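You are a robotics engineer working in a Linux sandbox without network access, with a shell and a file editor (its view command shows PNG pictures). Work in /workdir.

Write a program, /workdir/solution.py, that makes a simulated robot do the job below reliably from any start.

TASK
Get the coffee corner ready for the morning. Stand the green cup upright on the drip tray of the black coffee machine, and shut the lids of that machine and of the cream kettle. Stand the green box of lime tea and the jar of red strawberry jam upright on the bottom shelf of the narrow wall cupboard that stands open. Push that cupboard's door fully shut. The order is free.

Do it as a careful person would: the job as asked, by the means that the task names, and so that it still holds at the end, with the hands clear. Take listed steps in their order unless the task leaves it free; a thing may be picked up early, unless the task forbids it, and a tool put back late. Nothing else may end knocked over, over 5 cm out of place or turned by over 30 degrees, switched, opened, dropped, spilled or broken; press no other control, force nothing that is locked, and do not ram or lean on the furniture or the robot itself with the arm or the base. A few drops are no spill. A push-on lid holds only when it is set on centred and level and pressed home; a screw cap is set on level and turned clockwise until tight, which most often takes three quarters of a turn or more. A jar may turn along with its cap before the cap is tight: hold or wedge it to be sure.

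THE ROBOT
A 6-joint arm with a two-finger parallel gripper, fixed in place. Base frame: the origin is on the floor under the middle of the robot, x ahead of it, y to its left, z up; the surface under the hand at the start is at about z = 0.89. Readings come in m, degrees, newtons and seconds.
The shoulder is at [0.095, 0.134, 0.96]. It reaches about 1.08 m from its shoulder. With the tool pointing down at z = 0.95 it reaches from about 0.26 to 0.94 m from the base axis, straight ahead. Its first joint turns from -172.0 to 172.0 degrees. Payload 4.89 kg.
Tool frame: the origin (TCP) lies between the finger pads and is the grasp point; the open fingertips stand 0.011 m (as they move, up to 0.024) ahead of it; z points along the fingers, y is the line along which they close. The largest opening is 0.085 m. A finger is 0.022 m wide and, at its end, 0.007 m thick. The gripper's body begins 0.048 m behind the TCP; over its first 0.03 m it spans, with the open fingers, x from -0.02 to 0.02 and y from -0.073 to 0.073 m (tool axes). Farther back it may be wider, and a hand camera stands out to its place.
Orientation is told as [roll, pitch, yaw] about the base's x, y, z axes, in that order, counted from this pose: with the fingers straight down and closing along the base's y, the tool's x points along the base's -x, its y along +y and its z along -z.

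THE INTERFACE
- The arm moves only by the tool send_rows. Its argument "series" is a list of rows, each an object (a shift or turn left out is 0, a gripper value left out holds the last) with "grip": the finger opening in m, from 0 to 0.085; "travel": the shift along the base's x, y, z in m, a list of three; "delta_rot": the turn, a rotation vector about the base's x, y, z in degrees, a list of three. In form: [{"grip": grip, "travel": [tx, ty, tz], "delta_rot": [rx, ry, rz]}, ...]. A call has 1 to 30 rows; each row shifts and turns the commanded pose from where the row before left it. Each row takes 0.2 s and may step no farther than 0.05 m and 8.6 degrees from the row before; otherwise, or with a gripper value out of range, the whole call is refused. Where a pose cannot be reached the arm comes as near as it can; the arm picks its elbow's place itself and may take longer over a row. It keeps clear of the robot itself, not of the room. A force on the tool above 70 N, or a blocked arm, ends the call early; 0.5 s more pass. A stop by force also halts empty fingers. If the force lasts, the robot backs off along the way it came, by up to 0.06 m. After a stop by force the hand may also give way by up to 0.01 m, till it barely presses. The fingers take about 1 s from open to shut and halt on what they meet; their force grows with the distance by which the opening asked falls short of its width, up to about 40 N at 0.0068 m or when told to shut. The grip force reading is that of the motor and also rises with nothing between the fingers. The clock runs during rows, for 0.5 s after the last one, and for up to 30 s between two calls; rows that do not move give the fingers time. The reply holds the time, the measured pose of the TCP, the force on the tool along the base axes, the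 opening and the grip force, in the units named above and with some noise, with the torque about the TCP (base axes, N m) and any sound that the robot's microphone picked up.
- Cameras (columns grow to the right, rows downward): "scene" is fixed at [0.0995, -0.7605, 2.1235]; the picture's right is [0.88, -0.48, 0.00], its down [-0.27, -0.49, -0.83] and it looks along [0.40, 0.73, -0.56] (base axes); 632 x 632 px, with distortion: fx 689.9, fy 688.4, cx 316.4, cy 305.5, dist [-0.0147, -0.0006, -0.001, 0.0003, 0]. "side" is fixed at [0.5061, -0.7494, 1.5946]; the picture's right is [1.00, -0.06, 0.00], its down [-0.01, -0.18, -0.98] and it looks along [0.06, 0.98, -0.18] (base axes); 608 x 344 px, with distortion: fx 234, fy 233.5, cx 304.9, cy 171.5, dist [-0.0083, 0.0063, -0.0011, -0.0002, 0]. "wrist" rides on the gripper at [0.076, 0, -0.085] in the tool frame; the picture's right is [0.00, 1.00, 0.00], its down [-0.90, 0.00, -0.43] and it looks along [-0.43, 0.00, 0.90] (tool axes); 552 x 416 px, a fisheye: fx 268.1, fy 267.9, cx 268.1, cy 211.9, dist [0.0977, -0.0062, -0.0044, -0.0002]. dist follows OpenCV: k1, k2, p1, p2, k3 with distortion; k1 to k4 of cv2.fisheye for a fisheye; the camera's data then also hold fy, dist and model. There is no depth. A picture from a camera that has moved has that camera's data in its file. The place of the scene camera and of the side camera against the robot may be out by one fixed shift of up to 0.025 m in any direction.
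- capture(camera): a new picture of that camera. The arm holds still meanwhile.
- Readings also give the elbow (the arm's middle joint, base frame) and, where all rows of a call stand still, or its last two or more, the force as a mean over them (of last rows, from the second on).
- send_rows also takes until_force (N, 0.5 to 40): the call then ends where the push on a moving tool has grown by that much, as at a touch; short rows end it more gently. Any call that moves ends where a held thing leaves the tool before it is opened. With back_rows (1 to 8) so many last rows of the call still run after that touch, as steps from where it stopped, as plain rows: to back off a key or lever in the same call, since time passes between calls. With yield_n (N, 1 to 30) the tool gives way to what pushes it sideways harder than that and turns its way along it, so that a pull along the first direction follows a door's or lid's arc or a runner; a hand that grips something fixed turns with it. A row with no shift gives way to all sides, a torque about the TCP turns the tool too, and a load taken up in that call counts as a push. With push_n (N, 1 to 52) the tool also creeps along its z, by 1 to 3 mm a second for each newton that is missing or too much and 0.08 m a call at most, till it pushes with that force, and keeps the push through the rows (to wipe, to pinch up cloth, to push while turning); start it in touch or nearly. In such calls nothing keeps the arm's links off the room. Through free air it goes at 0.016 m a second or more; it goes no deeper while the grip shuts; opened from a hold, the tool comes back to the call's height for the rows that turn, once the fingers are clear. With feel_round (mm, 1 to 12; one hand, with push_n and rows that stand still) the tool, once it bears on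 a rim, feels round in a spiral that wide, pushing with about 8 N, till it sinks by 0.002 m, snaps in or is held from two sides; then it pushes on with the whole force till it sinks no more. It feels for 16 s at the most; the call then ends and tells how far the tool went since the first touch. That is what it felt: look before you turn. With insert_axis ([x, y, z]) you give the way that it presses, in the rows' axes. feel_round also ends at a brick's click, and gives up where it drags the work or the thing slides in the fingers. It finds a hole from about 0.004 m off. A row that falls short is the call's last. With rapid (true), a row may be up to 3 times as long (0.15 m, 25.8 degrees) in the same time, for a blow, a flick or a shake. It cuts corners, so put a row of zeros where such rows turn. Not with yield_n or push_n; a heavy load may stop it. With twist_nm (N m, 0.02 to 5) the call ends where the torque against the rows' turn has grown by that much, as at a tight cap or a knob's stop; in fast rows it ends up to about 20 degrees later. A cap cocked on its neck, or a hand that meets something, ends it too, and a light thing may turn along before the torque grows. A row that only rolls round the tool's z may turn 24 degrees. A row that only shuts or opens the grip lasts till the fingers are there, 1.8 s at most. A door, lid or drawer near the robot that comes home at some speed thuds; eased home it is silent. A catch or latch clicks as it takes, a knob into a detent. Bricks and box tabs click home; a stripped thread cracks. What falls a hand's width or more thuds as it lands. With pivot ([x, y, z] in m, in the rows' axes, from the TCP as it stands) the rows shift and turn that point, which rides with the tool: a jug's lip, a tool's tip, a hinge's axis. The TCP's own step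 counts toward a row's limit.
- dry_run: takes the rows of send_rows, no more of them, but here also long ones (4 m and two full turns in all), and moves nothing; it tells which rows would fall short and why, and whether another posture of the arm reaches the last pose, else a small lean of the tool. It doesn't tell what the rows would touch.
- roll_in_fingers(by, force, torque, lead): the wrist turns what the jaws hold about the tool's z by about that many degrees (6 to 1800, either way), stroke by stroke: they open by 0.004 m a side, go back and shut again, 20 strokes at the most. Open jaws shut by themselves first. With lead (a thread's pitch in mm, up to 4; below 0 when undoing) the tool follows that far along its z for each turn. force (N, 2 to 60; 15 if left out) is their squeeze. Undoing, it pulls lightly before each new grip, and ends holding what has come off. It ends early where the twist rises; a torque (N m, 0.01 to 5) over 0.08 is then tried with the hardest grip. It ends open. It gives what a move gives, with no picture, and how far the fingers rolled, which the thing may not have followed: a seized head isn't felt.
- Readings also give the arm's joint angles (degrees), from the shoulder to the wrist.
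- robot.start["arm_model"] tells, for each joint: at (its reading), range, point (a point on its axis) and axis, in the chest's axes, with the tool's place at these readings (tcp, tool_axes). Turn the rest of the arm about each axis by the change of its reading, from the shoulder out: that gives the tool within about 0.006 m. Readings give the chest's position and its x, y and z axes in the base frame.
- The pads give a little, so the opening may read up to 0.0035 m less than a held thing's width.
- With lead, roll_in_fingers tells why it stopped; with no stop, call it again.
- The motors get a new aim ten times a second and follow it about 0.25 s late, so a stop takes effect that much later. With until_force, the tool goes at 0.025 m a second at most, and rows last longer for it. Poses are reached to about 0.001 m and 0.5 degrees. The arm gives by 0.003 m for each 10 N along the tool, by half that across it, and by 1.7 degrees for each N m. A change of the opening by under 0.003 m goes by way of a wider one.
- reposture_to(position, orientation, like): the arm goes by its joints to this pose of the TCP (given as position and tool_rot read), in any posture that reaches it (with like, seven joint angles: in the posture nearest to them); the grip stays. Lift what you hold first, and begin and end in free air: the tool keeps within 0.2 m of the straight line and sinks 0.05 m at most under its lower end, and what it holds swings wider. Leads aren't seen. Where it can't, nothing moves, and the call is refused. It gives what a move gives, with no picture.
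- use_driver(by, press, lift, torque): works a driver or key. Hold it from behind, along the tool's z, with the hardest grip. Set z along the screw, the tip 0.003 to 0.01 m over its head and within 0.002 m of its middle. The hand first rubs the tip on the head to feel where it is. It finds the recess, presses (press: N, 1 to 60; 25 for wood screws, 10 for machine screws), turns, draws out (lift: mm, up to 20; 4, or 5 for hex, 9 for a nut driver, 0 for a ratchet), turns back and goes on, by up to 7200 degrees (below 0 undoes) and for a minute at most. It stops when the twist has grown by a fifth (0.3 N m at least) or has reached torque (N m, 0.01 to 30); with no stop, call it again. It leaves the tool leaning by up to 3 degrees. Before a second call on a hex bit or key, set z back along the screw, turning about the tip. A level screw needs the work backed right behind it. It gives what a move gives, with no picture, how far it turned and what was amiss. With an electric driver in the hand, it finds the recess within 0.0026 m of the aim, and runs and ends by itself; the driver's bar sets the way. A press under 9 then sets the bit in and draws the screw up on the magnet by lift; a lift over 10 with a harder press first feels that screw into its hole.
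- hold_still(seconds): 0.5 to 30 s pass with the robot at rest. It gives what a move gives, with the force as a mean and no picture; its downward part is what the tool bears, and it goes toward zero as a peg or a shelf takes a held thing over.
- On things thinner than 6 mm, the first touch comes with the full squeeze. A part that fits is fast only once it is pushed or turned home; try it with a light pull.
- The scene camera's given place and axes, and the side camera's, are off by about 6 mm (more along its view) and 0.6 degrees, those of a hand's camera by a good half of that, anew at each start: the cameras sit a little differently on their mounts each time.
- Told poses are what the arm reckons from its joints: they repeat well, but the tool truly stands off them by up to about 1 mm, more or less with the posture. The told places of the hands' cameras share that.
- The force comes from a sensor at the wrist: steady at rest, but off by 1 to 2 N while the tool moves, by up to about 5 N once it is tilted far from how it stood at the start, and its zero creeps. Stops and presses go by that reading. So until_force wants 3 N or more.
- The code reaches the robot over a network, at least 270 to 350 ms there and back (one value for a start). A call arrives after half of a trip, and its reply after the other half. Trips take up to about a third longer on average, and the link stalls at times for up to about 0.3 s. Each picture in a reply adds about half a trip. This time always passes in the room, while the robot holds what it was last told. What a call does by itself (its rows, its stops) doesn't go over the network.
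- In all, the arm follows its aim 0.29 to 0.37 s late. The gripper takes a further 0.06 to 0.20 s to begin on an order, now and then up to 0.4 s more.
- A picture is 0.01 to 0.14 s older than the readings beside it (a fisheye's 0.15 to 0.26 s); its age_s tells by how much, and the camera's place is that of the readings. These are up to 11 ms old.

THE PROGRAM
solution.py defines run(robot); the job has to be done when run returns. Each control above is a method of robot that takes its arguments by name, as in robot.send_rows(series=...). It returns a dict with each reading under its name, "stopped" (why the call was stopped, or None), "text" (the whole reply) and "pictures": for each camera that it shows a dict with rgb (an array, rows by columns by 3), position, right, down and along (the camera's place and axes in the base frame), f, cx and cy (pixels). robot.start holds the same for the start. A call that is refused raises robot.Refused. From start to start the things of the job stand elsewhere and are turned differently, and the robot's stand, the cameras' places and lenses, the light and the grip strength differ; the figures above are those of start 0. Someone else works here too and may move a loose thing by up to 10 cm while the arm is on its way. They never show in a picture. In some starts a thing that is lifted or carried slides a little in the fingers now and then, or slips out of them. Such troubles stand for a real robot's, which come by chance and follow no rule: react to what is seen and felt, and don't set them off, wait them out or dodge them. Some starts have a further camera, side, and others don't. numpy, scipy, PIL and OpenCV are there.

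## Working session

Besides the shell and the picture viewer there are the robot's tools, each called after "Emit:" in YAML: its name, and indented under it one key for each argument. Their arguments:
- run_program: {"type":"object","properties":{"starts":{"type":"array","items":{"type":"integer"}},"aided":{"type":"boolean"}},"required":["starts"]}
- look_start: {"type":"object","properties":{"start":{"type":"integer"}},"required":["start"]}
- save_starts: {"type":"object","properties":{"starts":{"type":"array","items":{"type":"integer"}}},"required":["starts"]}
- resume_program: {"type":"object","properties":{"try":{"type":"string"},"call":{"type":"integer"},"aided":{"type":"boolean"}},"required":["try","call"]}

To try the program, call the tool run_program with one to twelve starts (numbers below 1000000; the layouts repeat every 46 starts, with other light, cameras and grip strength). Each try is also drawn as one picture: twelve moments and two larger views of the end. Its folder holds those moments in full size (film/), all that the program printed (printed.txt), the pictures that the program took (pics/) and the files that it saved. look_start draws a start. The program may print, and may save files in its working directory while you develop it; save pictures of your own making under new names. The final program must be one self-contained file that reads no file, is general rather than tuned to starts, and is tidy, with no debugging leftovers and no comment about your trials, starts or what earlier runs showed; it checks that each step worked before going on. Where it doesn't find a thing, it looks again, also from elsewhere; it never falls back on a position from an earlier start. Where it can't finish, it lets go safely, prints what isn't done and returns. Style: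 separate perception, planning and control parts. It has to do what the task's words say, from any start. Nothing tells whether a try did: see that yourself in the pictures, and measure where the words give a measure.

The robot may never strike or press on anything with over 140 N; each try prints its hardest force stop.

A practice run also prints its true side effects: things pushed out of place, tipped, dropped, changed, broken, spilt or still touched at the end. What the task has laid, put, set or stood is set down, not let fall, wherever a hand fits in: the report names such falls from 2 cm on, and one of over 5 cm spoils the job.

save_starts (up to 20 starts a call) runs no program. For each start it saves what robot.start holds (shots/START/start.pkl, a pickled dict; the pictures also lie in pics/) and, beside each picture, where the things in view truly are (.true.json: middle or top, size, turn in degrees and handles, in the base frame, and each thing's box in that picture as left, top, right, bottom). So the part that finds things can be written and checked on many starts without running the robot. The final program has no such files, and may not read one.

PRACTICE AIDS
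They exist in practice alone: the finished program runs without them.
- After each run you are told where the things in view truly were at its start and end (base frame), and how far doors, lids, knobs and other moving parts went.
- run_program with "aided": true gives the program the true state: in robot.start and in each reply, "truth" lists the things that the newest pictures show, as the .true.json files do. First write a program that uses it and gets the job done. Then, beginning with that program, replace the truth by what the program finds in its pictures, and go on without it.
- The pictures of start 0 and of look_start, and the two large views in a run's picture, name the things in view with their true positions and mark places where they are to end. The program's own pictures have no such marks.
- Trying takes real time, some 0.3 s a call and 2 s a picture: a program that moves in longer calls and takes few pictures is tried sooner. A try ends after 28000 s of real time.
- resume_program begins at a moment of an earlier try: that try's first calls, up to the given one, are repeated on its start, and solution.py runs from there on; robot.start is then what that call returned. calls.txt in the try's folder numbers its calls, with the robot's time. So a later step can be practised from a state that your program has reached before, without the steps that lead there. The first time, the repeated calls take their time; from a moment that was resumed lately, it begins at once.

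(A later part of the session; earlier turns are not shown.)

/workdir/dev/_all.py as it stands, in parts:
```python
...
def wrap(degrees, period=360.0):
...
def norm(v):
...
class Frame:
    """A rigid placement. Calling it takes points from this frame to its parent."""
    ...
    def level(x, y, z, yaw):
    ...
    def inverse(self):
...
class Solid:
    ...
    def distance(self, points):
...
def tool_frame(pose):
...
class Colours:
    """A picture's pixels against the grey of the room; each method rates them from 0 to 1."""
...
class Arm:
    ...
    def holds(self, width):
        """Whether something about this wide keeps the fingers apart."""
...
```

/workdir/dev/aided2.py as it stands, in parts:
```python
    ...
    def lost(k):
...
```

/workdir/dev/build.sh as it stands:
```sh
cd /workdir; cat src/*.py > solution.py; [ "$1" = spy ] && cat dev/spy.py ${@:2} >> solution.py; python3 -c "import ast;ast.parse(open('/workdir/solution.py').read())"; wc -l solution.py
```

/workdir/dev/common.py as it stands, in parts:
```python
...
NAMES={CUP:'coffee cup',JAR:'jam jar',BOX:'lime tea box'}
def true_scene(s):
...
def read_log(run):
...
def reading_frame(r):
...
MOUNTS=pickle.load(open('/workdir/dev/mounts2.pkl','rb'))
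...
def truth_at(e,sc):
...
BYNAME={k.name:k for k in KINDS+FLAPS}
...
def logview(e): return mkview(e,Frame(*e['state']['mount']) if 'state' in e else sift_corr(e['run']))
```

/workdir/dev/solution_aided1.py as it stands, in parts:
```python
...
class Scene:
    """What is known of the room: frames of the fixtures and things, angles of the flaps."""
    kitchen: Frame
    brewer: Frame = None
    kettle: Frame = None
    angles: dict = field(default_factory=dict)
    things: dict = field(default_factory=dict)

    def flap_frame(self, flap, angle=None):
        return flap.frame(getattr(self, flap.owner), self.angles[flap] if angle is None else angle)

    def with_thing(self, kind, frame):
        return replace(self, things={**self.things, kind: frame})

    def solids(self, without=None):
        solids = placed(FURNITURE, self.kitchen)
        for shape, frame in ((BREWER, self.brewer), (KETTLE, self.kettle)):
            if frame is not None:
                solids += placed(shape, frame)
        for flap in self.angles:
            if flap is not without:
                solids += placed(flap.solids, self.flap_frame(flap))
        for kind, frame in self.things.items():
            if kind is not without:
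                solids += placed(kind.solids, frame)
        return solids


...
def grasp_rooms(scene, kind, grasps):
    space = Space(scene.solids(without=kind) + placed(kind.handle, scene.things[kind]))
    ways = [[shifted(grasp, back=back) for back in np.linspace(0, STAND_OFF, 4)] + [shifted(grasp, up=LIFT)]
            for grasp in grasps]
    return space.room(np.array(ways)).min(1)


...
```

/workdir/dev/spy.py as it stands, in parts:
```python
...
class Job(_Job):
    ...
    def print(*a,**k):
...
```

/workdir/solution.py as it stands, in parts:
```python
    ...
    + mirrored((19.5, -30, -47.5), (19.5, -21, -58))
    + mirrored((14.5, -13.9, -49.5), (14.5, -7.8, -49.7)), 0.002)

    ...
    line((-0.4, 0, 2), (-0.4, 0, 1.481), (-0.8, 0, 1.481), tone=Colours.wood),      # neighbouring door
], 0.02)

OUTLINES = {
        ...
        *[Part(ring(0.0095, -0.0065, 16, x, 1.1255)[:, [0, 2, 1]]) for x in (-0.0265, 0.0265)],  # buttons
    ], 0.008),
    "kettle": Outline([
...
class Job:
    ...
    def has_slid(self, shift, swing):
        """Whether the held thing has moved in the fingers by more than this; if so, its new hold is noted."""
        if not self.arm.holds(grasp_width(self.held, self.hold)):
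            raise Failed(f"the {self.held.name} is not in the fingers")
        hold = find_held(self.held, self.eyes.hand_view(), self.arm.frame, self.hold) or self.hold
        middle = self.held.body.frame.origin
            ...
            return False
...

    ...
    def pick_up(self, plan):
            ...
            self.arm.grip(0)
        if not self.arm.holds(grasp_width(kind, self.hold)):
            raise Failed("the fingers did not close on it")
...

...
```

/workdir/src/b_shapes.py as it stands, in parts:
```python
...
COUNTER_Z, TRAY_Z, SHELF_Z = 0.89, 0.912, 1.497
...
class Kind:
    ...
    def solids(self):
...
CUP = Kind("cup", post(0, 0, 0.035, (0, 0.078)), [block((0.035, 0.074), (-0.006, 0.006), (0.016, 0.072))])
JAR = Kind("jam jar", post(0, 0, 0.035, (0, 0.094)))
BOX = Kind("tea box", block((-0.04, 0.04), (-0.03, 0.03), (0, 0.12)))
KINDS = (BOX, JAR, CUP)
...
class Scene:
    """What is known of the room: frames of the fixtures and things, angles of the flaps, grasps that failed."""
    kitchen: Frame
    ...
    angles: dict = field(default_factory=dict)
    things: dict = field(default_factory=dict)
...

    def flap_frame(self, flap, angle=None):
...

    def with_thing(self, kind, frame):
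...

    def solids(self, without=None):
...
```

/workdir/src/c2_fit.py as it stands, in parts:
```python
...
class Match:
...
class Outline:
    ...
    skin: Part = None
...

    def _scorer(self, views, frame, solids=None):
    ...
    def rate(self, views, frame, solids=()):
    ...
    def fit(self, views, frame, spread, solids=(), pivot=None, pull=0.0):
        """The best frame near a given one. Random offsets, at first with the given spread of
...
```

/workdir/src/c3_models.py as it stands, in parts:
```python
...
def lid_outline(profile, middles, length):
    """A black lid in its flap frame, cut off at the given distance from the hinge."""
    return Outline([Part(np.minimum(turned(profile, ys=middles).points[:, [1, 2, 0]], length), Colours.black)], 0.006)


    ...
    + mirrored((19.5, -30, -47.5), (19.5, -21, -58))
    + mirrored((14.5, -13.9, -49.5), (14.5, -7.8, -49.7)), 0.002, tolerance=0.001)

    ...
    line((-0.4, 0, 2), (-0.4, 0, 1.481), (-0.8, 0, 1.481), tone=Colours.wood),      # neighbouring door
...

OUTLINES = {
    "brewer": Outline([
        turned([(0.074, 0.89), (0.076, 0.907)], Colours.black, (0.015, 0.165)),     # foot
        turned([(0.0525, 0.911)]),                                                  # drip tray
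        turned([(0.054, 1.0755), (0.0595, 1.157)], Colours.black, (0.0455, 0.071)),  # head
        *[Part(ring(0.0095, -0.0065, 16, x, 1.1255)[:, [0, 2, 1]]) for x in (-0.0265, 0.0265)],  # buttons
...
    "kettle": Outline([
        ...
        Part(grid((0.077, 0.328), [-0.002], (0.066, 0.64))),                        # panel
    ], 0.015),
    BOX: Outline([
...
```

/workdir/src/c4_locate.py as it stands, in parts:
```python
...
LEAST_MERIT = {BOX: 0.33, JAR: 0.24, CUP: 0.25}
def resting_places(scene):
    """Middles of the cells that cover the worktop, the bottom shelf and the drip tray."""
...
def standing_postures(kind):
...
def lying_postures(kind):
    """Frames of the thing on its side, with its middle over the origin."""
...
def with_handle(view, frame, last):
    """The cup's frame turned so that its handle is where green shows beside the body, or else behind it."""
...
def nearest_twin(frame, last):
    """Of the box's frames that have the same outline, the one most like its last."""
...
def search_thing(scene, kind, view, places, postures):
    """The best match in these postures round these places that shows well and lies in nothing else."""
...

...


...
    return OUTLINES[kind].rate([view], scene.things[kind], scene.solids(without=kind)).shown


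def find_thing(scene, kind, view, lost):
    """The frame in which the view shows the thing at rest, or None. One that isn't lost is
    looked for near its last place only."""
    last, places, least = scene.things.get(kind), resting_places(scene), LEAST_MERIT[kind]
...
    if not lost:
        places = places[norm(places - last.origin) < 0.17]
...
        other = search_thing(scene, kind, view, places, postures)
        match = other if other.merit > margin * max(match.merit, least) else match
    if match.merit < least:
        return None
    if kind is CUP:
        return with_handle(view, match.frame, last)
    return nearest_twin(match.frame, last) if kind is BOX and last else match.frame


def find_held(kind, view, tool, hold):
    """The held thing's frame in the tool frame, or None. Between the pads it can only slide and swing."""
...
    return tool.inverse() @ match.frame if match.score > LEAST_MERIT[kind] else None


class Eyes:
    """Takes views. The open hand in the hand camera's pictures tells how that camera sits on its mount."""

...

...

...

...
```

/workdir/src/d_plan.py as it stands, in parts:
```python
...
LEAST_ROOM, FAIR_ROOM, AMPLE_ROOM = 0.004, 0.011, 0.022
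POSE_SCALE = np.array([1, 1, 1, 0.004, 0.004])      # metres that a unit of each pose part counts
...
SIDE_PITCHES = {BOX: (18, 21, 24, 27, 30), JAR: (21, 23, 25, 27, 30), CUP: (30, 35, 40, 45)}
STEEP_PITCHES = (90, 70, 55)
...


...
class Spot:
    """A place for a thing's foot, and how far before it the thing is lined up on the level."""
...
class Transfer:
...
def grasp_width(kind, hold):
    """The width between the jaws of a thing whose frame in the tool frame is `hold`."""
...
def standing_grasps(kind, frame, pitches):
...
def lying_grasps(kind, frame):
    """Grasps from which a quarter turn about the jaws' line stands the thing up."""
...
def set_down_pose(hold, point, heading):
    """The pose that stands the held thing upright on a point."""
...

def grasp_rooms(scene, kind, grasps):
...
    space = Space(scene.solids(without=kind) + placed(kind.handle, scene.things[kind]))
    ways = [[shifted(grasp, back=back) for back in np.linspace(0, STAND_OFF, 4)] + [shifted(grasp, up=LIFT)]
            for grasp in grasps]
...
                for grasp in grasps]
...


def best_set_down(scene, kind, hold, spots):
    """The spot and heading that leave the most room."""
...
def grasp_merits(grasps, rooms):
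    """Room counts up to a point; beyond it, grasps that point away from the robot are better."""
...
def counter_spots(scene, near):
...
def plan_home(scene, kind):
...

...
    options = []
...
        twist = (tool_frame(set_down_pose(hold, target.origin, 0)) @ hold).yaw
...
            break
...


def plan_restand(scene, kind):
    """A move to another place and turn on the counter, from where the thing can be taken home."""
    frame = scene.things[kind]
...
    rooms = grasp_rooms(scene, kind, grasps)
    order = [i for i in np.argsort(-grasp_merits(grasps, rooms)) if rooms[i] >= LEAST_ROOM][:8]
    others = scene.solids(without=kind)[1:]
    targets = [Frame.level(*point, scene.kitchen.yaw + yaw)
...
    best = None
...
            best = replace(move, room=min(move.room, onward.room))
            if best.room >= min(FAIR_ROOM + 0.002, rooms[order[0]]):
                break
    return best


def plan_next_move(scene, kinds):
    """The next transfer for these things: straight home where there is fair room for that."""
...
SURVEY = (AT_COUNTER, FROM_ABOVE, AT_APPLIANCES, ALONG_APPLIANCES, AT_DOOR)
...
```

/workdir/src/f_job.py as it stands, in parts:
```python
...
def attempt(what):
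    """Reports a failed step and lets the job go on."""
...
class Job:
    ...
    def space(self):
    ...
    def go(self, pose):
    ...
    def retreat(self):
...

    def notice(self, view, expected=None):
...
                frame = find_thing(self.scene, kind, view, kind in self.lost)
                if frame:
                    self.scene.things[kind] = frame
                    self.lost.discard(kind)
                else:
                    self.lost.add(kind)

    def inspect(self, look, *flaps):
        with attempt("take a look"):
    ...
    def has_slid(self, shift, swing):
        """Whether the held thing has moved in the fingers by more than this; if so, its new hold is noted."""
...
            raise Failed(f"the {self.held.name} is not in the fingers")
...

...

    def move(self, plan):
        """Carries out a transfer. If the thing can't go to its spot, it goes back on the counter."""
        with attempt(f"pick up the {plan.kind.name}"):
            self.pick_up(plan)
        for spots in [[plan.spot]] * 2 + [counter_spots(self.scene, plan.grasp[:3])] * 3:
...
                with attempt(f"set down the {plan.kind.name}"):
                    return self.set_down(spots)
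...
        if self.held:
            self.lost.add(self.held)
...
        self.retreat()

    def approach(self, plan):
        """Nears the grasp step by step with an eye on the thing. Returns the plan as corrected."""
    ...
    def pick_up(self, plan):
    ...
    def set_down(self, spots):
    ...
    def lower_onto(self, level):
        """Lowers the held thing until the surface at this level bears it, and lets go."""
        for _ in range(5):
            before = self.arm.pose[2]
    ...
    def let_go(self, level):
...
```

```bash
cd /workdir; python3 - <<'EOF'
p='/workdir/src/c2_fit.py';s=open(p).read()
s=s.replace("    tolerance: float = 0.001\n","    tolerance: float = 0.002\n")
open(p,'w').write(s)
p='/workdir/src/c3_models.py';s=open(p).read()
s=s.replace("length), Colours.black)], 0.006,\n                   tolerance=0.002)","length), Colours.black)], 0.006)").replace("    ], 0.015, tolerance=0.002),","    ], 0.015),")
s=s.replace("(14.5, -7.8, -49.7)), 0.002)","(14.5, -7.8, -49.7)), 0.002, tolerance=0.001)").replace("\n], 0.02)","\n], 0.02, tolerance=0.001)").replace("    ], 0.008),","    ], 0.008, tolerance=0.001),")
open(p,'w').write(s)

p='/workdir/src/c4_locate.py';s=open(p).read()
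a=s.index("def refit_thing(");b=s.index("class Eyes")
s=s[:a]+'''def refit_thing(scene, kind, view, frame):
    """The match close to a frame. The fit may leave the surface a little, as the camera's place is not exact."""
    spread = (0.005, 0.005, 0.002, 0, 0, 0 if kind.round and frame.tilt < 20 else 4)
    match = OUTLINES[kind].fit([view], frame, spread, scene.solids(without=kind), pull=0.015)
    return replace(match, frame=Frame((*match.frame.origin[:2], frame.origin[2]), match.frame.axes))


def share_in_sight(scene, kind, view):
    """How much of the thing's outline the view would show if it were at its last place."""
    return OUTLINES[kind].rate([view], scene.things[kind], scene.solids(without=kind)).shown


def find_thing(scene, kind, view, lost):
    """The frame in which the view shows the thing at rest, or None. One that isn't lost is
    looked for near its last place only."""
    last, places, least = scene.things.get(kind), resting_places(scene), LEAST_MERIT[kind]
    match = refit_thing(scene, kind, view, last) if last else Match(None, 0, 0)
    if not lost:
        places = places[norm(places - last.origin) < 0.17]
    for postures, margin in [(standing_postures(kind), 1.15)] + [(lying_postures(kind), 1.25)] * lost:
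        other = search_thing(scene, kind, view, places, postures)
        match = other if other.merit > margin * max(match.merit, least) else match
    if match.merit < least:
        return None
    if kind is CUP:
        return with_handle(view, match.frame, last)
    return nearest_twin(match.frame, last) if kind is BOX and last else match.frame


def find_held(kind, view, tool, hold):
    """The held thing's frame in the tool frame, or None. Between the pads it can only slide and swing."""
    same, *slid = [OUTLINES[kind].fit([view], Frame(-slide * Z) @ tool @ hold, (0.004, 0.001, 0.004, 0, 3, 0),
                                      pivot=tool, pull=0.01) for slide in (0, 0.011, 0.022, 0.033)]
    match = max([replace(same, score=1.15 * same.score)] + slid, key=lambda match: match.score)
    return tool.inverse() @ match.frame if match.score > LEAST_MERIT[kind] else None


'''+s[b:]
open(p,'w').write(s)

p='/workdir/src/b_shapes.py';s=open(p).read()
s=s.replace('''frames of the fixtures and things, angles of the flaps."""''','''frames of the fixtures and things, angles of the flaps, grasps that failed."""''')
s=s.replace('''    things: dict = field(default_factory=dict)
''','''    things: dict = field(default_factory=dict)
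    failed_grasps: list = field(default_factory=list)
''')
open(p,'w').write(s)

p='/workdir/src/d_plan.py';s=open(p).read()
s=s.replace('''def grasp_rooms(scene, kind, grasps):
''','''def grasp_rooms(scene, kind, grasps):
    """The room to reach each grasp and to lift from it. One like two that failed counts as a last resort."""
''').replace('''    return space.room(np.array(ways)).min(1)
''','''    failures = [sum(norm(wrap(grasp - other) * POSE_SCALE * (3, 3, 3, 1, 1)) < 0.1 for other in scene.failed_grasps)
                for grasp in grasps]
    return np.minimum(space.room(np.array(ways)).min(1), np.where(np.array(failures) < 2, np.inf, LEAST_ROOM))
''')
a=s.index("def plan_restand(");b=s.index("def plan_next_move(")
s=s[:a]+'''def restand_transfer(scene, kind, grasps, rooms, target):
    """The first roomy transfer, else the roomiest, that stands the thing in the target frame."""
    options = []
    for grasp, room in zip(grasps, rooms):
        hold = tool_frame(grasp).inverse() @ scene.things[kind]
        twist = (tool_frame(set_down_pose(hold, target.origin, 0)) @ hold).yaw
        spot = Spot(target.origin, target.yaw - twist + np.arange(0, 360, SYMMETRY[kind]), 0)
        options.append(Transfer(kind, grasp, spot, min(room, best_set_down(scene, kind, hold, [spot])[2])))
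        if options[-1].room >= min(room, AMPLE_ROOM):
            break
    return max(options, key=lambda option: option.room)


def plan_restand(scene, kind):
    """A move to another place and turn on the counter, from where the thing can be taken home."""
    frame = scene.things[kind]
    grasps = np.array(lying_grasps(kind, frame) if frame.tilt > 20 else standing_grasps(kind, frame, STEEP_PITCHES))
    rooms = grasp_rooms(scene, kind, grasps)
    order = [i for i in np.argsort(-grasp_merits(grasps, rooms)) if rooms[i] >= LEAST_ROOM][:8]
    others = scene.solids(without=kind)[1:]
    targets = [Frame.level(*point, scene.kitchen.yaw + yaw)
               for point in counter_points(scene) for yaw in range(0, SYMMETRY[kind], 30)]
    targets = [t for t in targets if order and min(solid.distance(t(kind.hull)).min() for solid in others) > 0.025]
    targets.sort(key=lambda t: norm(t.origin - frame.origin) + 0.0005 * abs(wrap(t.yaw - frame.yaw, SYMMETRY[kind])))
    best = None
    for target in targets[:20] + targets[20::7]:
        move = restand_transfer(scene, kind, grasps[order], rooms[order], target)
        onward = move.room > (best.room if best else 0) and plan_home(scene.with_thing(kind, target), kind)
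        if onward and move.room >= LEAST_ROOM and (best is None or onward.room > best.room):
            best = replace(move, room=min(move.room, onward.room))
            if best.room >= min(FAIR_ROOM + 0.002, rooms[order[0]]):
                break
    return best


'''+s[b:]
s=s.replace("STEEP_PITCHES = (90, 70, 55)\n","STEEP_PITCHES = (90, 70, 55)\nSYMMETRY = {BOX: 180, JAR: 30, CUP: 360}       # a turn after which the thing stands as before\n")
open(p,'w').write(s)

p='/workdir/src/f_job.py';s=open(p).read()
a=s.index("    def notice(");b=s.index("    def inspect(")
s=s[:a]+'''    def notice(self, view, expected=None):
        """Takes in the places of the things that are lost or ought to show. Those that don't show are lost."""
        for kind in [kind for kind in KINDS if kind is not self.held]:
            if kind in self.lost or kind is expected or share_in_sight(self.scene, kind, view) > 0.85:
                frame = find_thing(self.scene, kind, view, kind in self.lost)
                if frame:
                    self.scene.things[kind] = frame
                    self.lost.discard(kind)
                else:
                    self.lost.add(kind)

'''+s[b:]
a=s.index("    def move(");b=s.index("    def approach(")
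s=s[:a]+'''    def is_holding(self):
        return self.held is not None and self.arm.holds(grasp_width(self.held, self.hold))

    def move(self, plan):
        """Carries out a transfer. If the thing can't go to its spot, it goes back on the counter."""
        with attempt(f"pick up the {plan.kind.name}"):
            self.pick_up(plan)
        for spots in [[plan.spot]] * 2 + [counter_spots(self.scene, plan.grasp[:3])] * 3:
            if self.is_holding():
                with attempt(f"set down the {plan.kind.name}"):
                    return self.set_down(spots)
        self.scene.failed_grasps.append(plan.grasp)
        if self.held:
            self.lost.add(self.held)
            self.lower_onto(COUNTER_Z) if self.is_holding() else self.let_go(COUNTER_Z)
        self.retreat()

'''+s[b:]
s=s.replace("if not self.arm.holds(grasp_width(self.held, self.hold)):","if not self.is_holding():").replace("if not self.arm.holds(grasp_width(kind, self.hold)):","if not self.is_holding():")
s=s.replace('''and lets go."""
        for _ in range(3):''','''and lets go."""
        for _ in range(5):''')
open(p,'w').write(s)
EOF
cat > dev/t_held.py <<'EOF'
from common import *
runs=sys.argv[2:] or list(MOUNTS)+['007_start0','007_start19']
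for run in runs[int(sys.argv[1])::2]:
    sc=true_scene(int(run.split('start')[1]));out=[]
    for e in read_log(run):
        w=e['tag'].split(' ',1)
        if e['cam']!='wrist':continue
        sc=truth_at(e,sc)
        if w[0] in('gripped','lifted','held','hover') or 'has_slid' in w[0]:
            v=logview(e);k=BYNAME[e['state']['held'] if 'state' in e else w[-1]];f=sc.things[k];T=reading_frame(e['reading'])
            if w[0]=='gripped' or 'pick_up' in w[0]: hold=Frame(*e['state']['hold']) if 'state' in e else T.inverse()@f;out.append(f'\n{run} {k.name[-3:]} p{np.degrees(np.arcsin(-T.axes[2,2])):.0f}')
            if w[0]=='gripped': continue
            h=find_held(k,v,T,hold)
            if not h: out.append('none');continue
            g=T@h;d=(g((0,0,k.height/2))-f((0,0,k.height/2)))*1000;fw=np.cross(T.axes[:,1],Z)
            tt=[t['tilt'] for t in e['truth'] if t['name']==NAMES[k]]
            out.append(f"{d@T.axes[:,1]:.0f},{d@fw:.0f},{d[2]:.0f} {np.degrees(g.axes[:,2]@fw):.0f}d{tt if tt and tt[0]>1 else ''}"+(f" SLID{norm((T.inverse()@f).origin-hold.origin)*1000:.0f}" if norm((T.inverse()@f).origin-hold.origin)>0.005 else ''))
    print(' | '.join(out),end='',flush=True)
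EOF
bash dev/par.sh dev/t_held.py
```

```text
006_start10 jar p21 | 1,-0,1 0d SLID30 | 1,-0,-0 0d SLID29 | -0,-1,-0 1d SLID29 | 
006_start10 box p24 | -0,4,-3 3d | 0,-1,1 -1d[3] | -0,-1,0 -1d[2] | 
006_start10 cup p35 | 1,1,0 -0d | 1,1,-0 -0d | 0,1,-1 1d
006_start15 box p27 | 1,-1,0 -0d | 1,2,-1 1d | 2,-0,-1 -1d | 
006_start15 jar p30 | -0,-3,1 1d | 1,-0,-1 0d | 0,-1,0 0d | 
006_start15 cup p30 | 0,-0,1 -2d
006_start19 box p27 | -0,2,-1 1d | -0,3,-2 1d | 0,-0,-0 -2d | 
006_start19 jar p25 | 1,0,-1 -2d | 0,-1,0 -2d | -0,-1,0 -0d | 
006_start19 cup p35 | 1,2,-0 -0d
006_start23 jar p27 | 1,-1,1 -4d SLID29 | 
006_start23 jar p30 | 1,-1,1 -0d | 1,-2,-0 -1d | 1,-2,0 2d | 
006_start23 box p27 | 0,-1,1 -2d | 1,0,0 -2d[2] | 2,-1,1 -1d[2] | 
006_start23 cup p35 | 1,3,0 -1d | 1,1,-1 1d | 1,1,-1 1d
006_start4 jar p25 | -0,-1,-1 2d | 1,-1,-0 -0d | 0,-2,-0 0d | 
006_start4 cup p35 | 0,1,-0 1d | 1,0,-1 -2d | -0,-1,-0 -1d | 
006_start4 box p90 | 1,0,-0 -0d | 0,0,-1 0d | 1,-0,-1 0d | 
006_start4 box p27 | -0,-0,0 -1d | 0,0,1 -2d | 0,-1,0 -1d
006_start7 jar p30 | -0,-1,-1 -1d
007_start0 jar p27 | -0,2,-1 -1d SLID8 | 0,-1,0 -1d SLID8 | 1,-0,0 3d[3] SLID6 | 1,-1,-0 1d[3] SLID6 | 
007_start0 box p90 | 1,-0,-2 -1d | 1,1,-2 -1d | -0,0,-2 -1d | 
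007_start0 box p27 | -2,1,-1 -2d | 0,0,-1 -2d | -1,-0,-1 -2d | 
007_start0 cup p40 | 0,0,-1 1d | -0,-0,-1 1d | -1,-1,-4 11d[10] SLID8 | -1,-2,-9 26d[26] SLID19 | -0,-1,-5 14d[13] SLID10 | -1,-2,-7 21d[22] SLID16 | -1,-2,-8 22d[22] SLID16 | -1,-1,-5 14d[13] SLID10 | 
007_start0 cup p90 | 0,-0,0 1d | 1,-1,-0 -6d[7] | 1,3,-1 -8d[7] | -0,3,-2 -4d[2] | 
007_start0 cup p35 | 1,2,-1 -1d | -0,1,-0 1d | 0,2,-1 -0d
006_start13 box p24 | 0,3,-3 5d | 0,-0,-0 -0d | 1,-1,-1 -0d | 
006_start13 jar p21 | 0,-1,0 -2d | -0,-2,-1 1d | 1,-1,-0 1d | 
006_start13 cup p90 | 1,0,-0 1d | -0,3,-1 -0d | 1,4,-2 -1d | 
006_start13 cup p35 | -2,-0,-0 -1d
006_start18 box p24 | 1,1,-0 1d SLID31 | 0,2,0 2d SLID30 | -0,1,-0 1d SLID30 | 
006_start18 jar p27 | 1,1,-0 -2d | 0,-1,0 -0d | 0,-1,0 1d | 
006_start18 cup p35 | -1,2,1 -2d
006_start22 box p24 | -0,-1,-0 -2d | 1,-1,0 -0d[2] | 0,0,-1 1d[2] | 
006_start22 jar p30 | 0,-0,-0 -1d | 1,-1,-1 -1d | 0,-1,-0 1d | 
006_start22 cup p35 | -0,0,-1 0d
006_start30 jar p21 | -1,-2,0 0d | -0,-1,-0 -2d | -1,-1,-0 -1d | 
006_start30 cup p35 | -1,1,1 -1d | 
006_start30 cup p35 | -0,-0,-0 -0d | 1,0,-0 -2d | 0,0,0 0d | 
006_start30 box p90 | -1,0,-1 -0d | -1,0,-1 -0d | -1,0,-1 -0d | 
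006_start30 box p24 | -1,2,-2 3d | 0,0,1 -1d | 0,-0,0 -1d
006_start5 box p21 | -0,3,-2 4d | 0,2,-0 1d | 0,2,-0 1d | 
006_start5 jar p30 | 1,-1,1 -1d | 0,-2,0 -0d | -0,-1,0 1d | 
006_start5 cup p35 | 0,2,0 -2d
006_start8 box p24 | -0,3,-3 4d | -0,0,0 -1d | -0,-1,-0 -1d | 
006_start8 cup p90 | -1,1,-1 1d | 0,1,-1 0d | -1,0,0 -1d[2] | 
006_start8 cup p35 | -1,2,0 -1d
007_start19 box p27 | -1,3,-2 1d | -0,0,-0 -3d | -0,0,-0 -3d | 
007_start19 jar p30 | 1,-1,0 -0d | -0,-0,-0 -1d | 0,-1,-0 -0d | 
007_start19 cup p35 | -0,2,-0 0d | 0,2,-1 -1d | -0,1,-1 1d
```

```bash
cd /workdir; bash dev/build.sh spy; cat > dev/digest.sh <<'EOF'
for r in "$@"; do echo "== $r"; grep -h "^PLAN\|^PRINT\|^SURVEY\|SLID\|TRUTH\|ANGLE\|^cpu\|heard: [^c]\|STOP" $r/calls.log | grep -v "feel.*STOP.*as much as\|ANGLE.* 0 \[-\?0.0\]\|ANGLE.* 2[1-4] \[22" | cut -c1-190; echo "bigerr $(grep -c BIGERR $r/calls.log) lost $(grep -c 'NOTICE.*?' $r/calls.log)"; done
EOF
```

```text
1693 solution.py
```

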